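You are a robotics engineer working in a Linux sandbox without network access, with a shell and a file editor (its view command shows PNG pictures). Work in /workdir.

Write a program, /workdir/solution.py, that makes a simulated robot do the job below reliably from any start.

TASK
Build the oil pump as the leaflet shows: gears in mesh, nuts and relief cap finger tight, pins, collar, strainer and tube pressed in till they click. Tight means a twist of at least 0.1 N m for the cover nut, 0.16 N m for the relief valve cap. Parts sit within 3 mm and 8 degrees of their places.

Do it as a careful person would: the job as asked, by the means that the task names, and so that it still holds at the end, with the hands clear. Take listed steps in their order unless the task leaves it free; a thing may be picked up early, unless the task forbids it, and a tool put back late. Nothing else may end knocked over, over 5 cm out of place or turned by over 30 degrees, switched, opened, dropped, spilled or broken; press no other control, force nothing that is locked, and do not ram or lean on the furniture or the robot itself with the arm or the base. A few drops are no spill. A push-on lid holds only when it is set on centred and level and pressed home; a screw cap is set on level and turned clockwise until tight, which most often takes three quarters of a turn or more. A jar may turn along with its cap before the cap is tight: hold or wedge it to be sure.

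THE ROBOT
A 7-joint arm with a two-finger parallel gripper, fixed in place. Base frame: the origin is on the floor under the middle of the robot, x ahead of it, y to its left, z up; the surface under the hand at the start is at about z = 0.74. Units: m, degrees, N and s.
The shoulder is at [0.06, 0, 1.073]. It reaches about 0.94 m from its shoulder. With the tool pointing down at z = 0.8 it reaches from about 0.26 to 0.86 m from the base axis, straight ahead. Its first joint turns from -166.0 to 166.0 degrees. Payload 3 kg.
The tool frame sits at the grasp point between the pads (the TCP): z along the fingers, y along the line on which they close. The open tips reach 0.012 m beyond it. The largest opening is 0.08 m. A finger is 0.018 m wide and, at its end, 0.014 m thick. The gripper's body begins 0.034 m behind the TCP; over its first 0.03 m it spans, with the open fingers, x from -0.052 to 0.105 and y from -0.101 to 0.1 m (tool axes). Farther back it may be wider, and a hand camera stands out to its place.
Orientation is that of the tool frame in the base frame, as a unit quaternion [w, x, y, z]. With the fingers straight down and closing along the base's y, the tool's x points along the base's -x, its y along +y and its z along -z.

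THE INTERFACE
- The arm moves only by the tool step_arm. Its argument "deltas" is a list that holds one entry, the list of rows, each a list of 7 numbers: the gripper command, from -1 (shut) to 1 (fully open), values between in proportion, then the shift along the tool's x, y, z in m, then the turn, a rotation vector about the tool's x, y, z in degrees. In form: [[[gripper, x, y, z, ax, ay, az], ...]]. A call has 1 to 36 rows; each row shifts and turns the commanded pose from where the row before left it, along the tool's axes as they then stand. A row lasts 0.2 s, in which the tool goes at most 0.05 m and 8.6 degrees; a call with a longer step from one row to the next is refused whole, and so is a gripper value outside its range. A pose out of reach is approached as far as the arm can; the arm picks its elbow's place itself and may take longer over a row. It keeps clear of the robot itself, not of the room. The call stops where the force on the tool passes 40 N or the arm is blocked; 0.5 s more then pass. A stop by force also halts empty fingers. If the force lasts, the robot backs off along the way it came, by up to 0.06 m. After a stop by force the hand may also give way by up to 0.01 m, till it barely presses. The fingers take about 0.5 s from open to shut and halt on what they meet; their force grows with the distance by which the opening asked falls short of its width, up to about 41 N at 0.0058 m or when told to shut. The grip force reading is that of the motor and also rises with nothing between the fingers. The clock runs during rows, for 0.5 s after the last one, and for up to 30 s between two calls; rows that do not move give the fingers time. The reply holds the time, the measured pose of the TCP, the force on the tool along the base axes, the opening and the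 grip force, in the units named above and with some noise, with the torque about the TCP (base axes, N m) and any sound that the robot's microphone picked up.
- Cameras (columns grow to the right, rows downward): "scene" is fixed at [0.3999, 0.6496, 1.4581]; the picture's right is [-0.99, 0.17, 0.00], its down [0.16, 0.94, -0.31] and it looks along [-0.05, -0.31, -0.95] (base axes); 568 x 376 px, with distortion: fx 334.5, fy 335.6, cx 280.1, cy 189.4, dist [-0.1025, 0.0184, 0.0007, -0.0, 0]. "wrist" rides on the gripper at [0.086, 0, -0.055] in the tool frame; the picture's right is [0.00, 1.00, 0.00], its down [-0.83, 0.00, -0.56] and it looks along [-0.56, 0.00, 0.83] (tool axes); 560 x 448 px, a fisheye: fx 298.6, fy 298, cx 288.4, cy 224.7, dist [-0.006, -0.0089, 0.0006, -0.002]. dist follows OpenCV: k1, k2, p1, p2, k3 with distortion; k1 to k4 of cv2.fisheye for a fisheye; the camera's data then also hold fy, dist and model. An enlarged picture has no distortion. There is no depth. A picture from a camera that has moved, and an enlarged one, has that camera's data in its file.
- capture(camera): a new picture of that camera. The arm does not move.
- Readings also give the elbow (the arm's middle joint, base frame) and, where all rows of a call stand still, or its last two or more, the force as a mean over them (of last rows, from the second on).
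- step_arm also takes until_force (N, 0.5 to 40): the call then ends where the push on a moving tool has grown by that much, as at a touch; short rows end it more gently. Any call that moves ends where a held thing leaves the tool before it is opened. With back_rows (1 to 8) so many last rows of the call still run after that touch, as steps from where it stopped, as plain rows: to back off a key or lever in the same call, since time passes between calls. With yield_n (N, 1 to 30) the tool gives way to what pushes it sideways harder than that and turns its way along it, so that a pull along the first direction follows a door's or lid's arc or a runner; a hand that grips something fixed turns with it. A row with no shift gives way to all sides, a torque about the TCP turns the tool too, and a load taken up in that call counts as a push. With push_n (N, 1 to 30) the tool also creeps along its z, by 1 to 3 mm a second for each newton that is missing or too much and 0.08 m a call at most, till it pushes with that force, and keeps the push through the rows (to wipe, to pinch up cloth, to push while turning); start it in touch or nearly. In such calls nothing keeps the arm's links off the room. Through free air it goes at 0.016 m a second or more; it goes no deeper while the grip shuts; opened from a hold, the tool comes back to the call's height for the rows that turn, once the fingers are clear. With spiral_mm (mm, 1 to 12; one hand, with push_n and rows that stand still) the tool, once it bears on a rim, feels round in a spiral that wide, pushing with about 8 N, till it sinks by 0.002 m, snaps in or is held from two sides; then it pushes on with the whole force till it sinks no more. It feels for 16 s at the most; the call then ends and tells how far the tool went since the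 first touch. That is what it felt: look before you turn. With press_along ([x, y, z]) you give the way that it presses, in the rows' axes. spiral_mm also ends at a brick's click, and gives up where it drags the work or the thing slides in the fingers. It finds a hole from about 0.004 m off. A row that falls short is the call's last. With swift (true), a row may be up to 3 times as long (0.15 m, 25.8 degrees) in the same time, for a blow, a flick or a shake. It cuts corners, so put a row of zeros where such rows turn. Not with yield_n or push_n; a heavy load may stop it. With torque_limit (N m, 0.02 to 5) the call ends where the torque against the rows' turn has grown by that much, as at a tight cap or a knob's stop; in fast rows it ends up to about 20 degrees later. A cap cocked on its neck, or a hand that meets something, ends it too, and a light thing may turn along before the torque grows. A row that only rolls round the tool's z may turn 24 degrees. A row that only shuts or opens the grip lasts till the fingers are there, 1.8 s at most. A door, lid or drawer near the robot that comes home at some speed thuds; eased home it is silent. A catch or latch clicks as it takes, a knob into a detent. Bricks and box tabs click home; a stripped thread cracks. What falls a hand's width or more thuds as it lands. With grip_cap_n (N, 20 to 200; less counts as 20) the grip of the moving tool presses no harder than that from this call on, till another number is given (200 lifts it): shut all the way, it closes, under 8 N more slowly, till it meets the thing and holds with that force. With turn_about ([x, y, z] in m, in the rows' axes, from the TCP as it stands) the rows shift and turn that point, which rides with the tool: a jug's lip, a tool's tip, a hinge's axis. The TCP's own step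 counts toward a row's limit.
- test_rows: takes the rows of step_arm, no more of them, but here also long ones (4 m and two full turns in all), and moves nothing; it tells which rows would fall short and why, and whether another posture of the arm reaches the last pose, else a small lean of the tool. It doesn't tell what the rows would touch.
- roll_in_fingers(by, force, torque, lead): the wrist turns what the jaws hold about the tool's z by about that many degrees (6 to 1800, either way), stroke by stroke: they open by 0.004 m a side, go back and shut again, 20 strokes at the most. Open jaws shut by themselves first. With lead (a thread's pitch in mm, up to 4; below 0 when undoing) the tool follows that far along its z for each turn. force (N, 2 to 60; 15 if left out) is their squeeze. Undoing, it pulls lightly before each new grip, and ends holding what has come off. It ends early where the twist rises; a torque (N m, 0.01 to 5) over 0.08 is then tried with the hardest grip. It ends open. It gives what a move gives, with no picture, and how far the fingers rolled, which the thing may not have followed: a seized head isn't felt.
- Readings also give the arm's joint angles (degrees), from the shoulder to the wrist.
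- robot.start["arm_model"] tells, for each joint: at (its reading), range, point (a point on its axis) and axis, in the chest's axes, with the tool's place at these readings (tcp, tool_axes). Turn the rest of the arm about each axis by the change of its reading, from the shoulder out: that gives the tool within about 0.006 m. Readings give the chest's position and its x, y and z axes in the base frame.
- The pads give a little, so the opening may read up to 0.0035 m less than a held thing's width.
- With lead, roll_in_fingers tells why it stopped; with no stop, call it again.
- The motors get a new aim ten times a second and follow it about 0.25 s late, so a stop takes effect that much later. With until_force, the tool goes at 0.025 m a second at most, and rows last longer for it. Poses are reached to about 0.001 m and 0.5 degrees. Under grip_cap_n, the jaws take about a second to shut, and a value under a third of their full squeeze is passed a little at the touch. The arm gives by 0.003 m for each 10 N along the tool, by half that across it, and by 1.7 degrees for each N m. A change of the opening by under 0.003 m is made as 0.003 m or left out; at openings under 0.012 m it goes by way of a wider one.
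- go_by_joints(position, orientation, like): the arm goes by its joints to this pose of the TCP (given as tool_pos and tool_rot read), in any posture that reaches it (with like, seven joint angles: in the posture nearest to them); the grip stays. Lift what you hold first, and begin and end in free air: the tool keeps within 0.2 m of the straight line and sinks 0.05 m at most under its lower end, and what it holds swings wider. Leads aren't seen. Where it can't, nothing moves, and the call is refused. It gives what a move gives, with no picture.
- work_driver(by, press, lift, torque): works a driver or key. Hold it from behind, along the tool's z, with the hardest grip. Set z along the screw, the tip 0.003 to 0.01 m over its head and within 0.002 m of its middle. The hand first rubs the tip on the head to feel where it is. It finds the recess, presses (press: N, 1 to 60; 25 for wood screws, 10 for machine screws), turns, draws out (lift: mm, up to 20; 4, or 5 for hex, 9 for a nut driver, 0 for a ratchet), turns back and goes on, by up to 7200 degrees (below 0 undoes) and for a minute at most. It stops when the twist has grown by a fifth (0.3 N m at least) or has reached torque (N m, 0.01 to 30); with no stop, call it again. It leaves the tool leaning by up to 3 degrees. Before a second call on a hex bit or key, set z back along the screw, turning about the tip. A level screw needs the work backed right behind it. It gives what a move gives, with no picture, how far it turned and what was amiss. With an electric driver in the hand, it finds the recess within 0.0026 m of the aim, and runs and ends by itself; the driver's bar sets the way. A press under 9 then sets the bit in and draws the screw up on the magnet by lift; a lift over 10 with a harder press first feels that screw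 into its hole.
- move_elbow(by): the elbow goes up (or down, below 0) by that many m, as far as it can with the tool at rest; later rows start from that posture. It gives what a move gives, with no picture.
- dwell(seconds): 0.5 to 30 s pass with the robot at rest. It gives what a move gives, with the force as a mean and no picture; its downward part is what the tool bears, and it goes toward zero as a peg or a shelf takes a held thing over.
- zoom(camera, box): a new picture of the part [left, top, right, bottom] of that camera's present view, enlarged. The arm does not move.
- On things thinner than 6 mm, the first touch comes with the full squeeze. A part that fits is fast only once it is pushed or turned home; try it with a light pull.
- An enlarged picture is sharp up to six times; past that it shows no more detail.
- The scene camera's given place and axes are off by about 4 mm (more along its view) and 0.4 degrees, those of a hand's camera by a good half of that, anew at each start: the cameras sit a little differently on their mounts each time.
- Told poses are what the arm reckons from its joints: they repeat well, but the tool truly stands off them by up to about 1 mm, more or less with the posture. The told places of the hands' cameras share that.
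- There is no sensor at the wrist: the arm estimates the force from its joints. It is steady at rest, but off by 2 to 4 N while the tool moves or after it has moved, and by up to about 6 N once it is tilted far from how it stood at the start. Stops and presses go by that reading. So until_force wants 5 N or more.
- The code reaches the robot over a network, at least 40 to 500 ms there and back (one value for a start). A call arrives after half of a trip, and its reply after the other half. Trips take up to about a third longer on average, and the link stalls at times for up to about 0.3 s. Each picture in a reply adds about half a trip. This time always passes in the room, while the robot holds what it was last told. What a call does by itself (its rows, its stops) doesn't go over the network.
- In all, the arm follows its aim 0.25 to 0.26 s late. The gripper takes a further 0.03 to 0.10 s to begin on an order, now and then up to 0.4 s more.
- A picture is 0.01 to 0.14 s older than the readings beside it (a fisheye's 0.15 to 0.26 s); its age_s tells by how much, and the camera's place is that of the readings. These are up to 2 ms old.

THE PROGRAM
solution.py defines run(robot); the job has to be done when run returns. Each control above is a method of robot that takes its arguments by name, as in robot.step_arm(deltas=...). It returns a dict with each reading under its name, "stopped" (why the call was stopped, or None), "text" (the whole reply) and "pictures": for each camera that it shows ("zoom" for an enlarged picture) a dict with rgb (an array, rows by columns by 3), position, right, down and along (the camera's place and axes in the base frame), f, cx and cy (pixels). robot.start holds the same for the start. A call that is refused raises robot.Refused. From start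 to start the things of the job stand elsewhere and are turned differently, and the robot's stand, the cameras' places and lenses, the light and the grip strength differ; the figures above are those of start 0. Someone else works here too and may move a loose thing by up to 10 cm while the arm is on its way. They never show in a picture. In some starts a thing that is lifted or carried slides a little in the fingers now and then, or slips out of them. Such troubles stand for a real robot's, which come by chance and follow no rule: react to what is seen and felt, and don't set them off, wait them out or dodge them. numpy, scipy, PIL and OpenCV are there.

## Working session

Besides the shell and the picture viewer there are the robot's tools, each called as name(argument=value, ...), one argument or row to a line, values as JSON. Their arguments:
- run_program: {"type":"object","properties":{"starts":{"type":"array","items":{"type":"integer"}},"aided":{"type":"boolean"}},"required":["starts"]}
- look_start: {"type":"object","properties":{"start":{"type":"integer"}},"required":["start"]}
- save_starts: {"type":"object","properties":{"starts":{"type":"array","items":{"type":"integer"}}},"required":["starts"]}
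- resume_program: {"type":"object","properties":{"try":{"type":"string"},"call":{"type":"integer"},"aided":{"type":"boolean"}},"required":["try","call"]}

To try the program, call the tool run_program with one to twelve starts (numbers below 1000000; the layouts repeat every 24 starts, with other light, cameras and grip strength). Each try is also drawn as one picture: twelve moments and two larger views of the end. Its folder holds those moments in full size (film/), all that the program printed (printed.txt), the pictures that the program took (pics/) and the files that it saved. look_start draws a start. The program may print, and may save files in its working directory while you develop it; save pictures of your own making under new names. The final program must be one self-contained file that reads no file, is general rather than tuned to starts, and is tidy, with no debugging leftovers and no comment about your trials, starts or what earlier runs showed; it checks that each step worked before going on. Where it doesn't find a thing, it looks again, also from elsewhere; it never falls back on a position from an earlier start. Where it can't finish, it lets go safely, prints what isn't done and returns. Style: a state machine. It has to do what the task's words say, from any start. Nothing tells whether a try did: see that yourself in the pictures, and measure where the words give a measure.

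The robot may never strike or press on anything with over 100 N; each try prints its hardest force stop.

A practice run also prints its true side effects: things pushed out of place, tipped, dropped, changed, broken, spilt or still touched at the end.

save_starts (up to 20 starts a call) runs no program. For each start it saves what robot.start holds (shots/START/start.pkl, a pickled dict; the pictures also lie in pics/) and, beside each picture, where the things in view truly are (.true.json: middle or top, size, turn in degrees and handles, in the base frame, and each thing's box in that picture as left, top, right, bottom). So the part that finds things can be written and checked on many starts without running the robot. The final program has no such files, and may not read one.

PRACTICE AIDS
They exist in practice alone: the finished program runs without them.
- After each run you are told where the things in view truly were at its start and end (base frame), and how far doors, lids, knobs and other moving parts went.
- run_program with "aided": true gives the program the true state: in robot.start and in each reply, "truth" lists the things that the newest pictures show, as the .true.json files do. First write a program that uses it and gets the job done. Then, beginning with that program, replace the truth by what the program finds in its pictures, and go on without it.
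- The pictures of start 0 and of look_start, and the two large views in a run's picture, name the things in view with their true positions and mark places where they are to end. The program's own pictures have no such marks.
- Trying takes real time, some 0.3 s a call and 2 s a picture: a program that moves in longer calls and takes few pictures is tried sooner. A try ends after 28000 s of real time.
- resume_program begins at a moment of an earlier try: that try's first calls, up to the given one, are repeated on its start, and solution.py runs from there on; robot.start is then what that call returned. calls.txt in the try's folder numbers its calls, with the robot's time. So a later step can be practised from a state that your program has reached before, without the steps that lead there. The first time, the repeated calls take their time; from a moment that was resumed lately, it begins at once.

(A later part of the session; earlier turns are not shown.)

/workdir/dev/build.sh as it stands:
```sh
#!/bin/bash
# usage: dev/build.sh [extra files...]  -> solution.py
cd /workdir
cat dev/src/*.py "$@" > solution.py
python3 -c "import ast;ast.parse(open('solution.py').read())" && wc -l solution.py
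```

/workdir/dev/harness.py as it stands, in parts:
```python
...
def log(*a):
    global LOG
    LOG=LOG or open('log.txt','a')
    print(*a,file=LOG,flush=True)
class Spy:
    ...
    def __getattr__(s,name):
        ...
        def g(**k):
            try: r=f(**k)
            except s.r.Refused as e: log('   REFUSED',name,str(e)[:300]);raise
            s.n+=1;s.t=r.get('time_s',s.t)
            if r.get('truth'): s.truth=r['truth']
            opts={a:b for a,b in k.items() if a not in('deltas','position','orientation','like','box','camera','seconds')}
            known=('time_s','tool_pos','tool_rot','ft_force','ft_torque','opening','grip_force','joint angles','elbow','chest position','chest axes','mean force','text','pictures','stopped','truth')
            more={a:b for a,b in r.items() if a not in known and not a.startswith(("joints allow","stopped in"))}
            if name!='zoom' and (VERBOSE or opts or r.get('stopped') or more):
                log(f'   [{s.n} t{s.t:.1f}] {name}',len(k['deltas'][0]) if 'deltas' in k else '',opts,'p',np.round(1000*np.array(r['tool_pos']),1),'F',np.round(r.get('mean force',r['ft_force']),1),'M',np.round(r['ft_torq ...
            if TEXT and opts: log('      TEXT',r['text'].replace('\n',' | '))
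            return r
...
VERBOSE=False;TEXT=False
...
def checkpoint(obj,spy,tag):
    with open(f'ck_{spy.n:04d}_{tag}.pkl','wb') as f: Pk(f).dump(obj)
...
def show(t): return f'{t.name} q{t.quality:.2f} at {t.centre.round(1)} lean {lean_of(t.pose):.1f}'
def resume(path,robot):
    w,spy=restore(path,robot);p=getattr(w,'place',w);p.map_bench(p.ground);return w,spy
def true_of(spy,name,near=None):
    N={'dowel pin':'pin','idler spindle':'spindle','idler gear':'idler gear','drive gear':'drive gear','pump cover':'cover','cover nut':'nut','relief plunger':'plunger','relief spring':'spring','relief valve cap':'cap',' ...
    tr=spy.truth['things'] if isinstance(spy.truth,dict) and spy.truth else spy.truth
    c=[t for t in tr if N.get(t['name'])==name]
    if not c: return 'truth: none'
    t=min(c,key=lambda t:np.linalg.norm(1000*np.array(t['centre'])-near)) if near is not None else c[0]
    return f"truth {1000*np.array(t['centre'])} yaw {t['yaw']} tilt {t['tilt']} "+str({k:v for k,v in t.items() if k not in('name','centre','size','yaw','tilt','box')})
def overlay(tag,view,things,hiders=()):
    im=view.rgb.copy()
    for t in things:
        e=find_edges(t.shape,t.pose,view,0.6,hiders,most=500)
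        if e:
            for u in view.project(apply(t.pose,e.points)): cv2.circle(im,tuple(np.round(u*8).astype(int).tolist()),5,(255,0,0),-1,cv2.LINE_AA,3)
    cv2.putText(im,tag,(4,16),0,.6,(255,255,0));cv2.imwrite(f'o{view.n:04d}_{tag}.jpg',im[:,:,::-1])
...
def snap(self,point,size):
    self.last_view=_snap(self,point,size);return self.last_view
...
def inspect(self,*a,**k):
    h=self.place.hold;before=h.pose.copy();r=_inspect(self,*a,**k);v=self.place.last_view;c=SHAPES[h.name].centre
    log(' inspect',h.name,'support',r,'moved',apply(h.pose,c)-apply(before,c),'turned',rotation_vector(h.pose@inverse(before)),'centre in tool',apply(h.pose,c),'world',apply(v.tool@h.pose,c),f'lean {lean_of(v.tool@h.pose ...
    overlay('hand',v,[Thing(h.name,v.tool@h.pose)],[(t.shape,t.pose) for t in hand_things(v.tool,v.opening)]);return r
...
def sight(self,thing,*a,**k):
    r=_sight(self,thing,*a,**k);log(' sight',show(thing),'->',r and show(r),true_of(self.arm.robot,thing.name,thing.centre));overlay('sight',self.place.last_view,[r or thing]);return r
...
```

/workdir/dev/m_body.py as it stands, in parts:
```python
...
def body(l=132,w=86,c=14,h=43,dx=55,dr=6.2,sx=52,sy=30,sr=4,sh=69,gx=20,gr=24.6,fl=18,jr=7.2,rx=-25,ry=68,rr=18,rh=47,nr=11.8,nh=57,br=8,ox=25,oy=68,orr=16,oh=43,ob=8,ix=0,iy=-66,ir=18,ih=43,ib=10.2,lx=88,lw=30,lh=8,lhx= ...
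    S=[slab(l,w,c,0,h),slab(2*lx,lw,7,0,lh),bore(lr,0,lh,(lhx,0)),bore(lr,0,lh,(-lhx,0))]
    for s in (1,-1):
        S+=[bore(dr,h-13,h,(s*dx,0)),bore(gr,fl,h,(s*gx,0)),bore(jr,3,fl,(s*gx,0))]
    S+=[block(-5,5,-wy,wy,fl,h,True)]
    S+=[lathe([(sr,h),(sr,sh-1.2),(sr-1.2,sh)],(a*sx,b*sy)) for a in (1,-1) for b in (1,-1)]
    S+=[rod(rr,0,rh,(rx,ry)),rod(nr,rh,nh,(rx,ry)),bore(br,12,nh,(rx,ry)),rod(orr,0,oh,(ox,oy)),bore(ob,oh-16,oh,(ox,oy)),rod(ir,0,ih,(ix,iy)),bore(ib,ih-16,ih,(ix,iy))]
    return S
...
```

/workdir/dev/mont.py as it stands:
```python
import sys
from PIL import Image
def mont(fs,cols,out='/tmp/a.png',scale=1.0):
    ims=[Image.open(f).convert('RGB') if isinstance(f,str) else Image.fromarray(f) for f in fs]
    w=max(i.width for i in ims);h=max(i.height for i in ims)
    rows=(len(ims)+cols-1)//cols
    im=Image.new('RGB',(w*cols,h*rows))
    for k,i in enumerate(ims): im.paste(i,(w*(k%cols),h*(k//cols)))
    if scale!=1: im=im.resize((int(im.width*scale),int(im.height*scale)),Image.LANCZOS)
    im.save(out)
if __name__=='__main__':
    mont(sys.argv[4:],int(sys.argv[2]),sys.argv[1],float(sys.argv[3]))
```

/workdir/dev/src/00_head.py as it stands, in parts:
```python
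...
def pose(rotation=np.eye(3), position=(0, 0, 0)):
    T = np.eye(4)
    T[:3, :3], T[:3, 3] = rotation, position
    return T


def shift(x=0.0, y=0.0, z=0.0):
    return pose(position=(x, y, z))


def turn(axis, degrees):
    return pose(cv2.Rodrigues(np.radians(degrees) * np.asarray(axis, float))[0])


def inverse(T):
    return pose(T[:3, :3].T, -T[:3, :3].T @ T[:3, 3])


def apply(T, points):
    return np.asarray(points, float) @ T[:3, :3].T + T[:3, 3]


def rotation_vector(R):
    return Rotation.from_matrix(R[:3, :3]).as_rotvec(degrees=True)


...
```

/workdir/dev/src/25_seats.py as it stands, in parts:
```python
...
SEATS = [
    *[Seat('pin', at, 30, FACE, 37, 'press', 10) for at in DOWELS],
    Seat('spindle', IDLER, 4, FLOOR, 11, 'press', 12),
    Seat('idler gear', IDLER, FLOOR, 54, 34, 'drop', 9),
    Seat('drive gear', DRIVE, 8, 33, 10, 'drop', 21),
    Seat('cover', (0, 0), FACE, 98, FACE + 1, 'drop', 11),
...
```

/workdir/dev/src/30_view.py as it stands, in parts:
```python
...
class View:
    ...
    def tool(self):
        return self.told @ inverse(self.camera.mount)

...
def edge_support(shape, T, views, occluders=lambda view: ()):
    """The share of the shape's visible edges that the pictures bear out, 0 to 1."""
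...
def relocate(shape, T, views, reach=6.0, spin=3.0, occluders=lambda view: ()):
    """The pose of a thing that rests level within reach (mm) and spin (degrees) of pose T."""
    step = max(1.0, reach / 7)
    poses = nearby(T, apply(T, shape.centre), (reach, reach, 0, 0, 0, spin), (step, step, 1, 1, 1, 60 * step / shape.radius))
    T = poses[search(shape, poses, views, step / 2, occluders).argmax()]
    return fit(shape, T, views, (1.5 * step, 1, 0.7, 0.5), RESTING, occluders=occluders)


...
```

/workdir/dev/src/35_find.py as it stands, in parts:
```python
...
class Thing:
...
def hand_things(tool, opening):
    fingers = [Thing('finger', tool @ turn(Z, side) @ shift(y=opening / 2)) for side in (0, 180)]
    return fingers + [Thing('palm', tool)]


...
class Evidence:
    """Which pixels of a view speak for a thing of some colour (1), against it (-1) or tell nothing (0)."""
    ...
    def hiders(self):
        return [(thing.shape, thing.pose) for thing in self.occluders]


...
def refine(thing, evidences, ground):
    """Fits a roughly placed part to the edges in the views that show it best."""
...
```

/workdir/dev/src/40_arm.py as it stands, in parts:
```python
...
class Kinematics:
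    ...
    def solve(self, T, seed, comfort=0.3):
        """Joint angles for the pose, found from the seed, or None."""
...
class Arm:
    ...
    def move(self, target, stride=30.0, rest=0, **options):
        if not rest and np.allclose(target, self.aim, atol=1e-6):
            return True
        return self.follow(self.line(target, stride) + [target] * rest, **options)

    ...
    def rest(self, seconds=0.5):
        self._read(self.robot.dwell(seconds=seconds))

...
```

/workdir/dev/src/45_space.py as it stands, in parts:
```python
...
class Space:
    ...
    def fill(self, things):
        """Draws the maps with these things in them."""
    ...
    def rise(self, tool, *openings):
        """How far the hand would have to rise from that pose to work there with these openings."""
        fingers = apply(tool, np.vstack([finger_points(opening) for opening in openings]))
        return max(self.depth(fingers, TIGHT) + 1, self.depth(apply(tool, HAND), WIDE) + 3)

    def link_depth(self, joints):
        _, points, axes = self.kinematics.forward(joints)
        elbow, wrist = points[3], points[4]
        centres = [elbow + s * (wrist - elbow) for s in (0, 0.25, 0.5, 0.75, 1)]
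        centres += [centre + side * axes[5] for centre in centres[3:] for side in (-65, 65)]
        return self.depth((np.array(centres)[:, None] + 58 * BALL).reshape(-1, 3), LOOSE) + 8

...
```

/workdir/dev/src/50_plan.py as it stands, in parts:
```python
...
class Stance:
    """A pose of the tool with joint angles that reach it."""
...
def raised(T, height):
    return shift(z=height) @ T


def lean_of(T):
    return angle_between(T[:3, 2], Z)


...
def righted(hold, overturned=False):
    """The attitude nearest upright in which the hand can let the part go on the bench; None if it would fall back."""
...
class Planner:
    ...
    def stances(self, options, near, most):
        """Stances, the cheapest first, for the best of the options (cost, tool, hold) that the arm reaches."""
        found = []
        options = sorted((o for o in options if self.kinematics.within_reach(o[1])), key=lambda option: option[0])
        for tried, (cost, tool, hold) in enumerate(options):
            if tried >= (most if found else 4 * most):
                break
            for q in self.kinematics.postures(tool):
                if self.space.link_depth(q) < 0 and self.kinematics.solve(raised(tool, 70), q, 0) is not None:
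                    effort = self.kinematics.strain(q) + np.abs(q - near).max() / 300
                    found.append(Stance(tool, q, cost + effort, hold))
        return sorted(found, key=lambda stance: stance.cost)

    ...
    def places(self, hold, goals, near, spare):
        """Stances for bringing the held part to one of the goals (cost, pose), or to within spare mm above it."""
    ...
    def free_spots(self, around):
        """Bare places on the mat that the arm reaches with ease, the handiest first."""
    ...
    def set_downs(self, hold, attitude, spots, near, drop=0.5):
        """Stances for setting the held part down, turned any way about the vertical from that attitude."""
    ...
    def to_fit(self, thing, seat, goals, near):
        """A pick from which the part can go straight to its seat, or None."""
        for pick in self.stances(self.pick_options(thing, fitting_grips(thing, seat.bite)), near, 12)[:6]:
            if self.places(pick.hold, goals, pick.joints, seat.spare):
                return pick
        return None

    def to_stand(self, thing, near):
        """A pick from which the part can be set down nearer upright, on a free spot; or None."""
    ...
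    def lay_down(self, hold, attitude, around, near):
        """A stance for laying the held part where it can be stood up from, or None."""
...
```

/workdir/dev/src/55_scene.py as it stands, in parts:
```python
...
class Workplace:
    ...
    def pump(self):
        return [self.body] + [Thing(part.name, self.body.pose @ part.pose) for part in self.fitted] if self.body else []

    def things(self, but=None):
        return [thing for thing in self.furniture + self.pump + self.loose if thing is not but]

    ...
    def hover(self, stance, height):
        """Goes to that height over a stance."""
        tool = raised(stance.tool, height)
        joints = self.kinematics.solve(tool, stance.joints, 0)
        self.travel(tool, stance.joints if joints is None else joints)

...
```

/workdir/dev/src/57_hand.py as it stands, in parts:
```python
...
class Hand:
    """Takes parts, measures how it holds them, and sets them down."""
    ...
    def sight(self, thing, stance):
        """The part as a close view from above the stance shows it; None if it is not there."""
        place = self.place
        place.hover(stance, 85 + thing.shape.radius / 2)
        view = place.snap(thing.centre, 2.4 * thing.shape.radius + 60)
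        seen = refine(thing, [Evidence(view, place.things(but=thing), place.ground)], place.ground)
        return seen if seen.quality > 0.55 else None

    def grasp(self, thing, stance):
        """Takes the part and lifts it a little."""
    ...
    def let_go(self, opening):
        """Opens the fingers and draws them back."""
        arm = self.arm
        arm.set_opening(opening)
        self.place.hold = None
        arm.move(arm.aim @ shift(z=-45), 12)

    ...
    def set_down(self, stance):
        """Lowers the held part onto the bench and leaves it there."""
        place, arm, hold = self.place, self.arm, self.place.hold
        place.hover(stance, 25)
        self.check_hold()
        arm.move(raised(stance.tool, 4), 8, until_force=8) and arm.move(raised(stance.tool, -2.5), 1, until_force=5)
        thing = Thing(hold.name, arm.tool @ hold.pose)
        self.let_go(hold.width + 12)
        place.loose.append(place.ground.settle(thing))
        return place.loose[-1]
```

View /tmp/s.png

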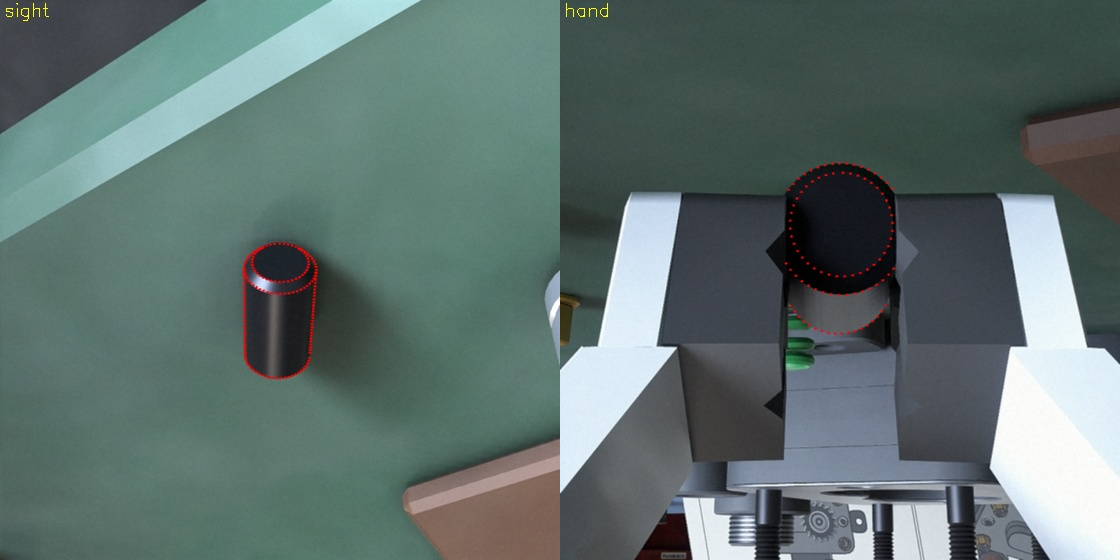

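```bash
cd /workdir && python3 - <<'E'
p='/workdir/dev/src/50_plan.py';s=open(p).read()
old=s[s.index("                if self.space.link_depth(q) < 0 and"):s.index("        return sorted(found")]
new='''                above = self.kinematics.solve(raised(tool, 125), q, 0)
                if above is not None and self.space.link_depth(q) < 0:
                    strain = max(self.kinematics.strain(q), self.kinematics.strain(above))
                    if strain < 0.9:
                        found.append(Stance(tool, q, cost + 1.5 * strain + np.abs(q - near).max() / 300, hold))
'''
s=s.replace(old,new);open(p,'w').write(s)
E
(python3 dev/t_plan.py 0 1 2 3 4 5 > /tmp/a.txt 2>&1 & python3 dev/t_plan.py 6 7 8 9 10 11 > /tmp/b.txt 2>&1; wait); cat /tmp/a.txt /tmp/b.txt | sed 's/ F0\.[0-9]//g'
```

```text
0 4s pin U1.5/0.4(4) | pin U2.0/0.4(4) | spindle U1.5/0.4(0) | idler gear U0.6/0.1(0) | tube U1.7/0.4(2) | strainer S2.1 U0.4/0.3(0)
1 3s pin S0.9 U1.7/0.2(4) | pin U1.8/0.2(10) | spindle U1.0/0.4(0) | drive gear U0.7/0.5(0) | cap U0.8/0.1(0) | tube U1.2/0.3(6) | strainer U0.6/0.2(0)
2 3s pin U2.0/0.6(10) | pin U1.9/0.4(8) | spindle U1.2/0.4(0) | drive gear S0.8 U1.8/0.5(4) | plunger U0.7/0.1(0) | sprocket U1.2/0.2(0) | collar U1.2/0.2(0) | tube U0.9/0.3(0) | strainer U0.4/0.4(0)
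3 3s pin U3.0/0.5(4) | pin S0.5 U1.7/0.3(8) | spindle U2.4/0.6(0) | nut U0.8/0.5(0) | sprocket U0.9/0.5(0) | tube U0.8/0.3(0) | strainer U0.4/0.3(0)
4 3s pin S0.7 U1.6/0.3(4) | pin U1.9/0.4(8) | spindle U1.4/0.4(6) | tube S0.7 U1.0/0.3(6) | strainer U0.5/0.6(0)
5 3s pin S1.4 U2.3/0.6(10) | pin U1.8/0.4(8) | spindle U1.0/0.3(0) | idler gear U0.4/0.1(0) | nut U1.2/0.2(0) | plunger U0.5/0.5(0) | tube U1.8/0.5(6) | strainer U0.3/0.2(0)
6 4s pin U3.0/0.4(10) | pin U2.1/0.5(4) | spindle U1.2/0.2(0) | idler gear U0.8/0.2(0) | nut U1.0/0.0(0) | collar U0.4/0.2(4) | tube U0.8/0.3(0) | strainer S0.7 U0.4/0.4(0)
7 3s pin S0.5 U2.0/0.5(4) | pin U1.8/0.2(4) | spindle U1.4/0.3(2) | tube S1.1 U1.4/0.5(0) | strainer U0.6/0.8(0)
8 4s pin S0.6 U1.7/0.3(8) | pin S2.1 U2.0/0.3(10) | spindle S0.7 U1.2/0.4(0) | idler gear U0.9/0.2(0) | drive gear U0.5/0.1(0) | tube U1.4/0.5(6) | strainer U1.2/0.3(4)
9 4s pin S0.8 U2.0/0.3(10) | pin U3.0/0.6(4) | spindle S0.5 U0.9/0.2(0) | idler gear U0.6/0.1(0) | nut U0.6/0.0(0) | tube U1.2/0.3(0) | strainer U0.8/0.3(0)
10 4s pin S0.6 U1.8/0.3(4) | pin U3.0/0.8(10) | spindle U1.4/0.3(0) | idler gear U0.5/0.1(0) | drive gear U0.5/0.1(0) | cover U1.0/0.2(0) | cap U0.5/0.1(0) | collar U0.8/0.2(0) | tube U1.2/0.6(0) | strainer U0.3/0.2(0)
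11 3s pin U1.7/0.4(4) | pin U2.0/0.3(8) | spindle U1.4/0.2(0) | drive gear U0.7/0.3(0) | nut S2.1 | nut U0.8/0.3(0) | tube U1.8/0.4(4) | strainer U0.5/0.6(0)
```

```bash
cd /workdir && cat > /tmp/x2.py <<'E'
def run(robot):
    global VERBOSE,TEXT
    w,spy=resume('/workdir/runs/010_start7/ck_0068_survey.pkl',robot);arm=w.arm;P=w.planner;hand=Hand(w)
    try:
        for name in ('pin','pin','spindle'):
            t=[t for t in w.loose if t.name==name][0]
            for k in range(3):
                w.space.fill(w.things(but=t));p=P.to_stand(t,arm.joints);plan=P.to_stand if p else P.to_shift;p=plan(t,arm.joints)
                s=hand.sight(t,p);t.pose=s.pose;w.space.fill(w.things(but=t));p=plan(t,arm.joints);hand.grasp(t,p);hand.inspect();w.space.fill(w.things())
                if plan==P.to_stand:
                    att=righted(w.hold);log('lean',lean_of(att));st=P.set_downs(w.hold,att,P.free_spots(t.centre),arm.joints)[0]
                else: st=P.lay_down(w.hold,arm.tool@w.hold.pose,t.centre,arm.joints)
                w.hover(st,25);hand.inspect();t=hand.set_down(st);log(show(t))
                if plan==P.to_stand: break
            seat=[s for s in SEATS if s.name==name][0];goals=[(0,w.body.pose@shift(*seat.at,seat.home)@turn(Z,y)) for y in range(0,360,15)]
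            w.space.fill(w.things(but=t));p=P.to_fit(t,seat,goals,arm.joints);s=hand.sight(t,p);t.pose=s.pose
        checkpoint(w,spy,'stood')
    except Exception: log(traceback.format_exc());print('EXC')
E
dev/build.sh dev/harness.py /tmp/x2.py
```

```text
1956 solution.py
```

resume_program(
  try="010_start7",
  call=68,
  aided=true,
)

```text
start 7: the program ran to its end; ended at 110 s after 26 calls; force stops 1, the hardest at 40 N; side effects: none; picture: runs/013_start7/film.png
truly, at the start (base frame, m): oil pump body middle [0.4, 0.505, 0.774], turned -144.0 degrees; idler gear middle [0.003, 0.756, 0.752], turned -67.0 degrees; drive gear middle [0.293, 0.63, 0.793], turned 154.0 degrees; pump cover middle [0.426, 0.201, 0.753], turned -144.0 degrees; relief plunger middle [0.102, 0.459, 0.751], turned -125.0 degrees; relief spring middle [0.234, 0.424, 0.755], turned -122.0 degrees; drive sprocket middle [0.476, 0.105, 0.748], turned -132.0 degrees; idler spindle middle [0.166, 0.564, 0.755], turned -1.0 degrees; dowel pin middle [0.229, 0.768, 0.746], turned -122.0 degrees; dowel pin middle [0.118, 0.407, 0.746], turned -76.0 degrees; cover nut middle [0.38, 0.278, 0.746], turned 9.0 degrees; cover nut middle [0.331, 0.378, 0.746], turned 66.0 degrees; cover nut middle [0.629, 0.421, 0.746], turned -25.0 degrees; relief valve cap middle [0.235, 0.352, 0.752], turned 87.0 degrees; retaining collar middle [0.585, 0.243, 0.754], turned -42.0 degrees; pickup strainer middle [0.704, 0.099, 0.76], turned 82.0 degrees
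truly, at the end (base frame, m): oil pump body middle [0.4, 0.505, 0.774], turned -144.0 degrees; idler gear middle [0.003, 0.756, 0.752], turned -67.0 degrees; drive gear middle [0.293, 0.63, 0.793], turned 154.0 degrees; pump cover middle [0.426, 0.201, 0.753], turned -144.0 degrees; relief plunger middle [0.102, 0.459, 0.751], turned -125.0 degrees; relief spring middle [0.234, 0.424, 0.755], turned -122.0 degrees; drive sprocket middle [0.476, 0.105, 0.748], turned -132.0 degrees; idler spindle middle [0.166, 0.564, 0.755], turned -1.0 degrees; dowel pin middle [0.229, 0.768, 0.746], turned -122.0 degrees; dowel pin middle [0.169, 0.407, 0.746], turned -77.0 degrees; cover nut middle [0.629, 0.421, 0.746], turned -25.0 degrees; relief valve cap middle [0.235, 0.352, 0.752], turned 87.0 degrees; retaining collar middle [0.585, 0.243, 0.754], turned -42.0 degrees; pickup strainer middle [0.704, 0.099, 0.76], turned 82.0 degrees; outlet tube middle [0.486, 0.406, 0.751], turned 80.0 degrees; pump kit board middle [0.159, 0.612, 0.75], turned -45.0 degrees
EXC
```

```bash
cd /workdir; cat runs/013_start7/log.txt | cut -c1-260; python3 dev/mont.py /tmp/s.png 5 0.55 runs/013_start7/o*.jpg
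```

```text
 sight pin q0.77 at [116.9 406.7 746.7] lean 89.8 -> pin q0.63 at [117.  406.8 746.9] lean 90.4 truth [118. 407. 746.] yaw -76.0 tilt 90 {'foot_top_z': [0.74, 0.752]}
   [74 t90.7] step_arm 6 {'until_force': 8} p [117.6 407.5 752.8] F [ 0.6  0.8 -0.9] M [-0.02  0.21 -0.06] w 25.5 g 0  
 inspect pin support 0.8834602112420549 moved [-0.65  0.1  -0.36] turned [ 0.01  0.66 -0.49] centre in tool [-0.37  0.08  5.83] world [116.5  406.73 777.41] lean 90.3 truth [118. 407. 777.] yaw -76.0 tilt 90 {'foot_top_z': [0.77, 0.784]}
 inspect pin support 0.942011760650554 moved [-0.25 -0.    0.25] turned [ 0.    0.11 -0.1 ] centre in tool [-0.61  0.08  6.07] world [167.15 406.42 772.7 ] lean 90.4 truth [169. 407. 773.] yaw -76.0 tilt 90 {'foot_top_z': [0.766, 0.779]}
   [87 t102.1] step_arm 3 {'until_force': 8} p [168.6 407.3 758. ] F [0.7 0.2 0. ] M [0.15 0.09 0.1 ] w 10.7 g 35  
   [88 t104.0] step_arm 7 {'until_force': 5} p [168.5 407.  752.3] F [0.4 0.5 1.4] M [ 0.01  0.13 -0.04] w 10.7 g 35  
   [89 t104.9] step_arm 1 {} p [168.4 406.9 752.3] F [-0.4 -0.3  6.5] M [0.01 0.11 0.01] w 19.6 g 0 stopped in row 1: the force on the tool passed its limit at 40 N (the  {'stops so far': '1, the hardest at 40 N'}
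   [90 t106.3] step_arm 4 {} p [168.3 406.5 796.6] F [ 0.6 -0.3  0.1] M [ 0.13  0.24 -0.02] w 23.7 g 0  {'stops so far': '1, the hardest at 40 N'}
pin q1.00 at [167.1 406.2 746.9] lean 90.3
   [91 t107.4] step_arm 1 {} p [168.4 407.5 798.6] F [ 0.  -0.8  0.3] M [ 0.12  0.09 -0.06] w 23.7 g 0  {'stops so far': '1, the hardest at 40 N'}
   [92 t109.1] go_by_joints  {} p [175.8 408.7 847.6] F [ 0.3 -0.1  1.1] M [0.15 0.01 0.05] w 23.7 g 0  {'stops so far': '1, the hardest at 40 N'}
   [93 t110.1] dwell  {} p [175.9 408.7 847.4] F [0.3 0.  1. ] M [0.15 0.02 0.03] w 23.7 g 0  {'stops so far': '1, the hardest at 40 N'}
 sight pin q1.00 at [167.1 406.2 746.9] lean 90.3 -> None truth [169. 407. 746.] yaw -77.0 tilt 90 {'foot_top_z': [0.739, 0.753]}
Traceback (most recent call last):
  File "solution.py", line 1947, in run
    s=hand.sight(t,p);t.pose=s.pose;w.space.fill(w.things(but=t));p=plan(t,arm.joints);hand.grasp(t,p);hand.inspect();w.space.fill(w.things())
                             ^^^^^^
AttributeError: 'NoneType' object has no attribute 'pose'
```

View /tmp/s.png

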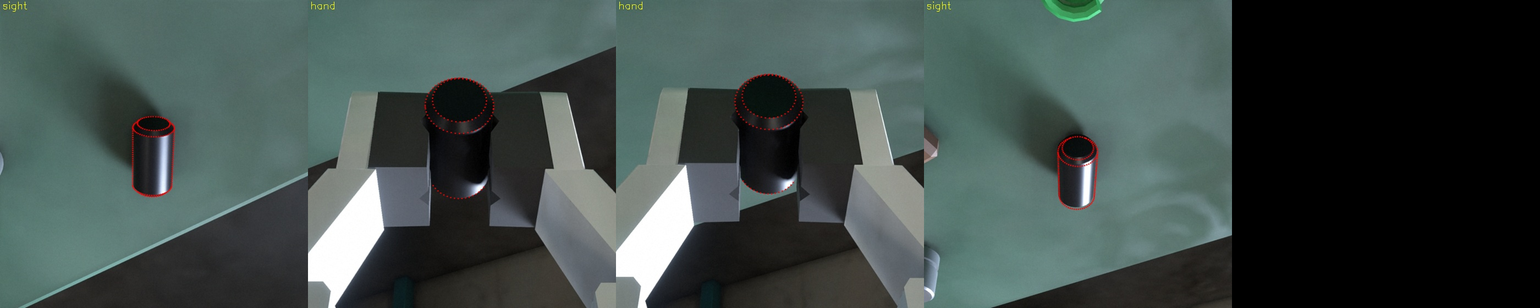

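```bash
cd /workdir && python3 - <<'E'
p='/workdir/dev/src/57_hand.py';s=open(p).read()
s=s.replace('''        seen = refine(thing, [Evidence(view, place.things(but=thing), place.ground)], place.ground)
        return seen if seen.quality > 0.55 else None
''','''        evidence = Evidence(view, place.things(but=thing), place.ground)
        seen = refine(thing, [evidence], place.ground)
        support = edge_support(seen.shape, seen.pose, [view], lambda _: evidence.hiders())
        return seen if max(seen.quality, support - 0.05) > 0.55 else None
''')
s=s.replace('''        arm.move(raised(stance.tool, 4), 8, until_force=8) and arm.move(raised(stance.tool, -2.5), 1, until_force=5)
''','''        beyond = np.clip(-place.space.rise(stance.tool, hold.width, hold.width + 12), 0, 1.3)
        if arm.move(raised(stance.tool, 4), 8, until_force=8):
            arm.move(raised(stance.tool, -beyond), 1, until_force=5)
''')
open(p,'w').write(s)
E
sed -i 's/"joints allow","stopped in"/"joints allow","stopped in","stops so far"/' dev/harness.py
cat > /tmp/xlib.py <<'E'
def stage(w,hand,name):
    arm=w.arm;P=w.planner;seat=[s for s in SEATS if s.name==name][0];goals=[(0,w.body.pose@shift(*seat.at,seat.home)@turn(Z,y)) for y in range(0,360,15)]
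    t=[t for t in w.loose if t.name==name][0]
    for k in range(4):
        def plan():
            w.space.fill(w.things(but=t))
            for f in (lambda t,q:P.to_fit(t,seat,goals,q),P.to_stand,P.to_shift):
                p=f(t,arm.joints)
                if p: return f,p
        f,p=plan();s=hand.sight(t,p);t.pose=s.pose;f,p=plan()
        if np.abs(p.joints-arm.joints).max()>40: s=hand.sight(t,p);t.pose=s.pose;f,p=plan()
        hand.grasp(t,p);hand.inspect();w.space.fill(w.things())
        if f==P.to_stand:
            att=righted(w.hold);log('lean',lean_of(att));st=P.set_downs(w.hold,att,P.free_spots(t.centre),arm.joints)[0]
        elif f==P.to_shift: st=P.lay_down(w.hold,arm.tool@w.hold.pose,t.centre,arm.joints)
        else: return
        w.hover(st,25);hand.inspect();t=hand.set_down(st);log(show(t))
def over_seat(w,hand,seat,yaws=range(0,360,15)):
    arm=w.arm;P=w.planner;w.space.fill(w.things())
    goals=lambda:[(0,w.body.pose@shift(*seat.at,seat.home)@turn(Z,y)) for y in yaws]
    st=P.places(w.hold,goals(),arm.joints,seat.spare+5)[0];w.hover(st,seat.entry-seat.home+90)
    v=w.snap(w.body.centre,200);hid=[(t.shape,t.pose) for t in hand_things(v.tool,v.opening)+[Thing(w.hold.name,v.tool@w.hold.pose)]+w.pump[1:]]
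    T=relocate(w.body.shape,w.body.pose,[v],3,1,lambda _:hid);log('body moved',T[:3,3]-w.body.pose[:3,3],rotation_vector(T@inverse(w.body.pose)),'support',edge_support(w.body.shape,T,[v],lambda _:hid));w.body.pose=T;overlay('body',v,[w.body],hid)
    w.hover(st,seat.entry-seat.home+15);hand.inspect()
    G=min((g for _,g in goals()),key=lambda g:np.linalg.norm(rotation_vector(g@inverse(arm.tool@w.hold.pose))))
    home=G@inverse(w.hold.pose);rise=w.space.rise(home,w.hold.width+6);log('rise',rise,'home tool',home[:3,3])
    return (lambda h:raised(home,h-seat.home)),(lambda:apply(inverse(w.body.pose),(arm.tool@w.hold.pose)[:3,3])),rise
E
cat > /tmp/x2.py <<'E'
def run(robot):
    global VERBOSE,TEXT
    w,spy=resume('/workdir/runs/010_start7/ck_0068_survey.pkl',robot);arm=w.arm;P=w.planner;hand=Hand(w)
    try:
        stage(w,hand,'pin');seat=SEATS[0];at,where,rise=over_seat(w,hand,seat);checkpoint(w,spy,'overpin');TEXT=True
        arm.move(at(seat.entry+3),8);log(where())
        arm.move(at(seat.home+max(rise,-3)),1.5,until_force=7);log(where())
        arm.move(at(seat.home+max(rise,-3)),1,until_force=30);log(where());arm.rest();log(where(),arm.force)
        hand.let_go(20);v=w.snap(apply(w.body.pose,[*seat.at,45]),60);log(true_of(spy,'pin',v.tool[:3,3]))
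        overlay('in',v,[Thing('pin',w.body.pose@shift(*seat.at,seat.home))],[(w.body.shape,w.body.pose)])
        checkpoint(w,spy,'pin1')
    except Exception: log(traceback.format_exc());print('EXC')
E
dev/build.sh dev/harness.py /tmp/xlib.py /tmp/x2.py
```

```text
1981 solution.py
```

resume_program(
  try="010_start7",
  call=68,
  aided=true,
)

```text
start 7: the program ran to its end; ended at 163 s after 72 calls; force stops 0; side effects: none; picture: runs/014_start7/film.png
truly, at the start (base frame, m): oil pump body middle [0.4, 0.505, 0.774], turned -144.0 degrees; idler gear middle [0.003, 0.756, 0.752], turned -67.0 degrees; drive gear middle [0.293, 0.63, 0.793], turned 154.0 degrees; pump cover middle [0.426, 0.201, 0.753], turned -144.0 degrees; relief plunger middle [0.102, 0.459, 0.751], turned -125.0 degrees; relief spring middle [0.234, 0.424, 0.755], turned -122.0 degrees; drive sprocket middle [0.476, 0.105, 0.748], turned -132.0 degrees; idler spindle middle [0.166, 0.564, 0.755], turned -1.0 degrees; dowel pin middle [0.229, 0.768, 0.746], turned -122.0 degrees; dowel pin middle [0.118, 0.407, 0.746], turned -76.0 degrees; cover nut middle [0.38, 0.278, 0.746], turned 9.0 degrees; cover nut middle [0.331, 0.378, 0.746], turned 66.0 degrees; cover nut middle [0.629, 0.421, 0.746], turned -25.0 degrees; relief valve cap middle [0.235, 0.352, 0.752], turned 87.0 degrees; retaining collar middle [0.585, 0.243, 0.754], turned -42.0 degrees; pickup strainer middle [0.704, 0.099, 0.76], turned 82.0 degrees
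truly, at the end (base frame, m): oil pump body middle [0.4, 0.505, 0.774], turned -144.0 degrees; idler gear middle [0.003, 0.756, 0.752], turned -67.0 degrees; drive gear middle [0.293, 0.63, 0.793], turned 154.0 degrees; pump cover middle [0.426, 0.201, 0.753], turned -144.0 degrees; relief spring middle [0.234, 0.424, 0.755], turned -122.0 degrees; drive sprocket middle [0.476, 0.105, 0.748], turned -132.0 degrees; idler spindle middle [0.166, 0.564, 0.755], turned -1.0 degrees; dowel pin middle [0.229, 0.768, 0.746], turned -122.0 degrees; dowel pin middle [0.355, 0.474, 0.786], turned 123.0 degrees; cover nut middle [0.38, 0.278, 0.746], turned 9.0 degrees; cover nut middle [0.331, 0.378, 0.746], turned 66.0 degrees; cover nut middle [0.535, 0.06, 0.746], turned -68.0 degrees; cover nut middle [0.629, 0.421, 0.746], turned -25.0 degrees; relief valve cap middle [0.235, 0.352, 0.752], turned 87.0 degrees; retaining collar middle [0.585, 0.243, 0.754], turned -42.0 degrees; pickup strainer middle [0.704, 0.099, 0.76], turned 82.0 degrees
```

```bash
cd /workdir; grep -v "until_force': [58]}" runs/014_start7/log.txt | cut -c1-420; python3 dev/mont.py /tmp/s.png 6 0.5 runs/014_start7/o*.jpg
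```

```text
 sight pin q0.77 at [116.9 406.7 746.7] lean 89.8 -> pin q0.64 at [117.  406.7 746.9] lean 89.5 truth [118. 407. 746.] yaw -76.0 tilt 90 {'foot_top_z': [0.74, 0.752]}
 inspect pin support 0.8950584880302037 moved [-0.59  0.09  0.3 ] turned [-0.02 -0.32 -0.18] centre in tool [-0.7   0.08  6.87] world [116.51 406.26 776.38] lean 89.8 truth [118. 407. 776.] yaw 85.0 tilt 90 {'foot_top_z': [0.77, 0.782]}
 inspect pin support 0.941167091233748 moved [-0.21 -0.01  0.22] turned [-0.02  0.11 -0.11] centre in tool [-0.91  0.07  7.1 ] world [166.99 406.6  771.7 ] lean 89.7 truth [169. 407. 771.] yaw 84.0 tilt 90 {'foot_top_z': [0.765, 0.777]}
pin q1.00 at [166.5 406.2 746.9] lean 89.7
 sight pin q1.00 at [166.5 406.2 746.9] lean 89.7 -> pin q0.52 at [167.  407.6 746.9] lean 90.4 truth [168. 408. 746.] yaw 104.0 tilt 90 {'foot_top_z': [0.739, 0.753]}
 inspect pin support 0.9371388296170746 moved [-0.44  0.05  1.54] turned [0.03 5.01 0.09] centre in tool [-2.86  0.05 14.21] world [166.26 407.16 775.51] lean 85.4 truth [168. 408. 776.] yaw 104.0 tilt 90 {'foot_top_z': [0.769, 0.783]}
lean 0.0
 inspect pin support 0.9714539177713206 moved [-0.36  0.01  0.33] turned [-0.01 -0.19 -0.02] centre in tool [-3.22  0.06 14.54] world [167.56 407.39 776.78] lean 0.3 truth [168. 408. 778.] yaw 165.0 tilt 175 {'foot_top_z': [0.767, 0.789]}
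pin q1.00 at [167.4 407.6 751.7] lean 0.4
 sight pin q1.00 at [167.4 407.6 751.7] lean 0.4 -> pin q0.68 at [166.1 408.2 751.7] lean 0.5 truth [167. 408. 751.] yaw 165.0 tilt 180 {'foot_top_z': [0.74, 0.762]}
 inspect pin support 0.9281779736074965 moved [-0.17  0.09  0.05] turned [-0.12 -0.09 -0.07] centre in tool [-0.16  0.09 13.  ] world [166.15 407.76 781.38] lean 0.6 truth [167. 408. 781.] yaw 165.0 tilt 180 {'foot_top_z': [0.77, 0.792]}
body moved [0.24 0.25 0.  ] [ 0.    0.   -0.02] support 0.8141850629345133
 inspect pin support 0.8912362306837963 moved [ 0.08  0.04 -0.04] turned [-0.11 -0.05  0.04] centre in tool [-0.08  0.13 12.95] world [353.49 472.03 812.27] lean 0.2 truth [354. 473. 812.] yaw 121.0 tilt 179 {'foot_top_z': [0.8, 0.823]}
rise 2.29903345541868 home tool [354.58 472.91 794.6 ]
[55.34 -0.43 46.11]
   [134 t155.3] step_arm 10 {'until_force': 7} p [355.  473.1 804.1] F [ 0.2  0.1 -0.4] M [0.06 0.2  0.04] w 10.7 g 35 stopped in row 8: the force on the tool changed by as much as was aske 
      TEXT time_s: 155.3 | tool_pos: [0.355, 0.4731, 0.8041] | tool_rot: [-0.005, 0.079, 0.997, -0.003] | ft_force: [0.2, 0.1, -0.4] | ft_torque: [0.06, 0.2, 0.04] | opening: 0.0107 | grip_force: 35.2 | joint angles: [57.8, 27.8, 0.2, 124.5, 0.5, 28.2, 66.7] | elbow: [0.177, 0.1869, 1.3141] | joints allow a turn about the tool's z of: [90.0, -310.0] | chest position: [0.0001, -0.0001, 1.0729] | chest axes: [[1.0, 0.0
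[55.43  0.18 40.11]
   [135 t157.5] step_arm 8 {'until_force': 30} p [354.9 473.6 800. ] F [-1.1 -1.3  8.3] M [ 0.02  0.05 -0.01] w 10.7 g 35  
      TEXT time_s: 157.5 | tool_pos: [0.3549, 0.4736, 0.8] | tool_rot: [-0.005, 0.079, 0.997, -0.003] | ft_force: [-1.1, -1.3, 8.3] | ft_torque: [0.02, 0.05, -0.01] | opening: 0.0107 | grip_force: 35.4 | joint angles: [57.8, 28.5, 0.2, 124.3, 0.5, 27.8, 66.7] | elbow: [0.1789, 0.1891, 1.3109] | joints allow a turn about the tool's z of: [90.0, -320.0] | chest position: [0.0, -0.0002, 1.0729] | chest axes: [[1.0, 0.0,
[55.22 -0.28 36.01]
   [136 t158.6] dwell  {} p [354.8 473.7 799.1] F [-0.6 -3.8  7.7] M [-0.01  0.    0.02] w 10.7 g 35  {'heard': 'snap'}
[55.27 -0.38 35.11] [-0.64 -3.79  7.66]
truth [355. 474. 786.] yaw 123.0 tilt 178 {'foot_top_z': [0.775, 0.797]}
```

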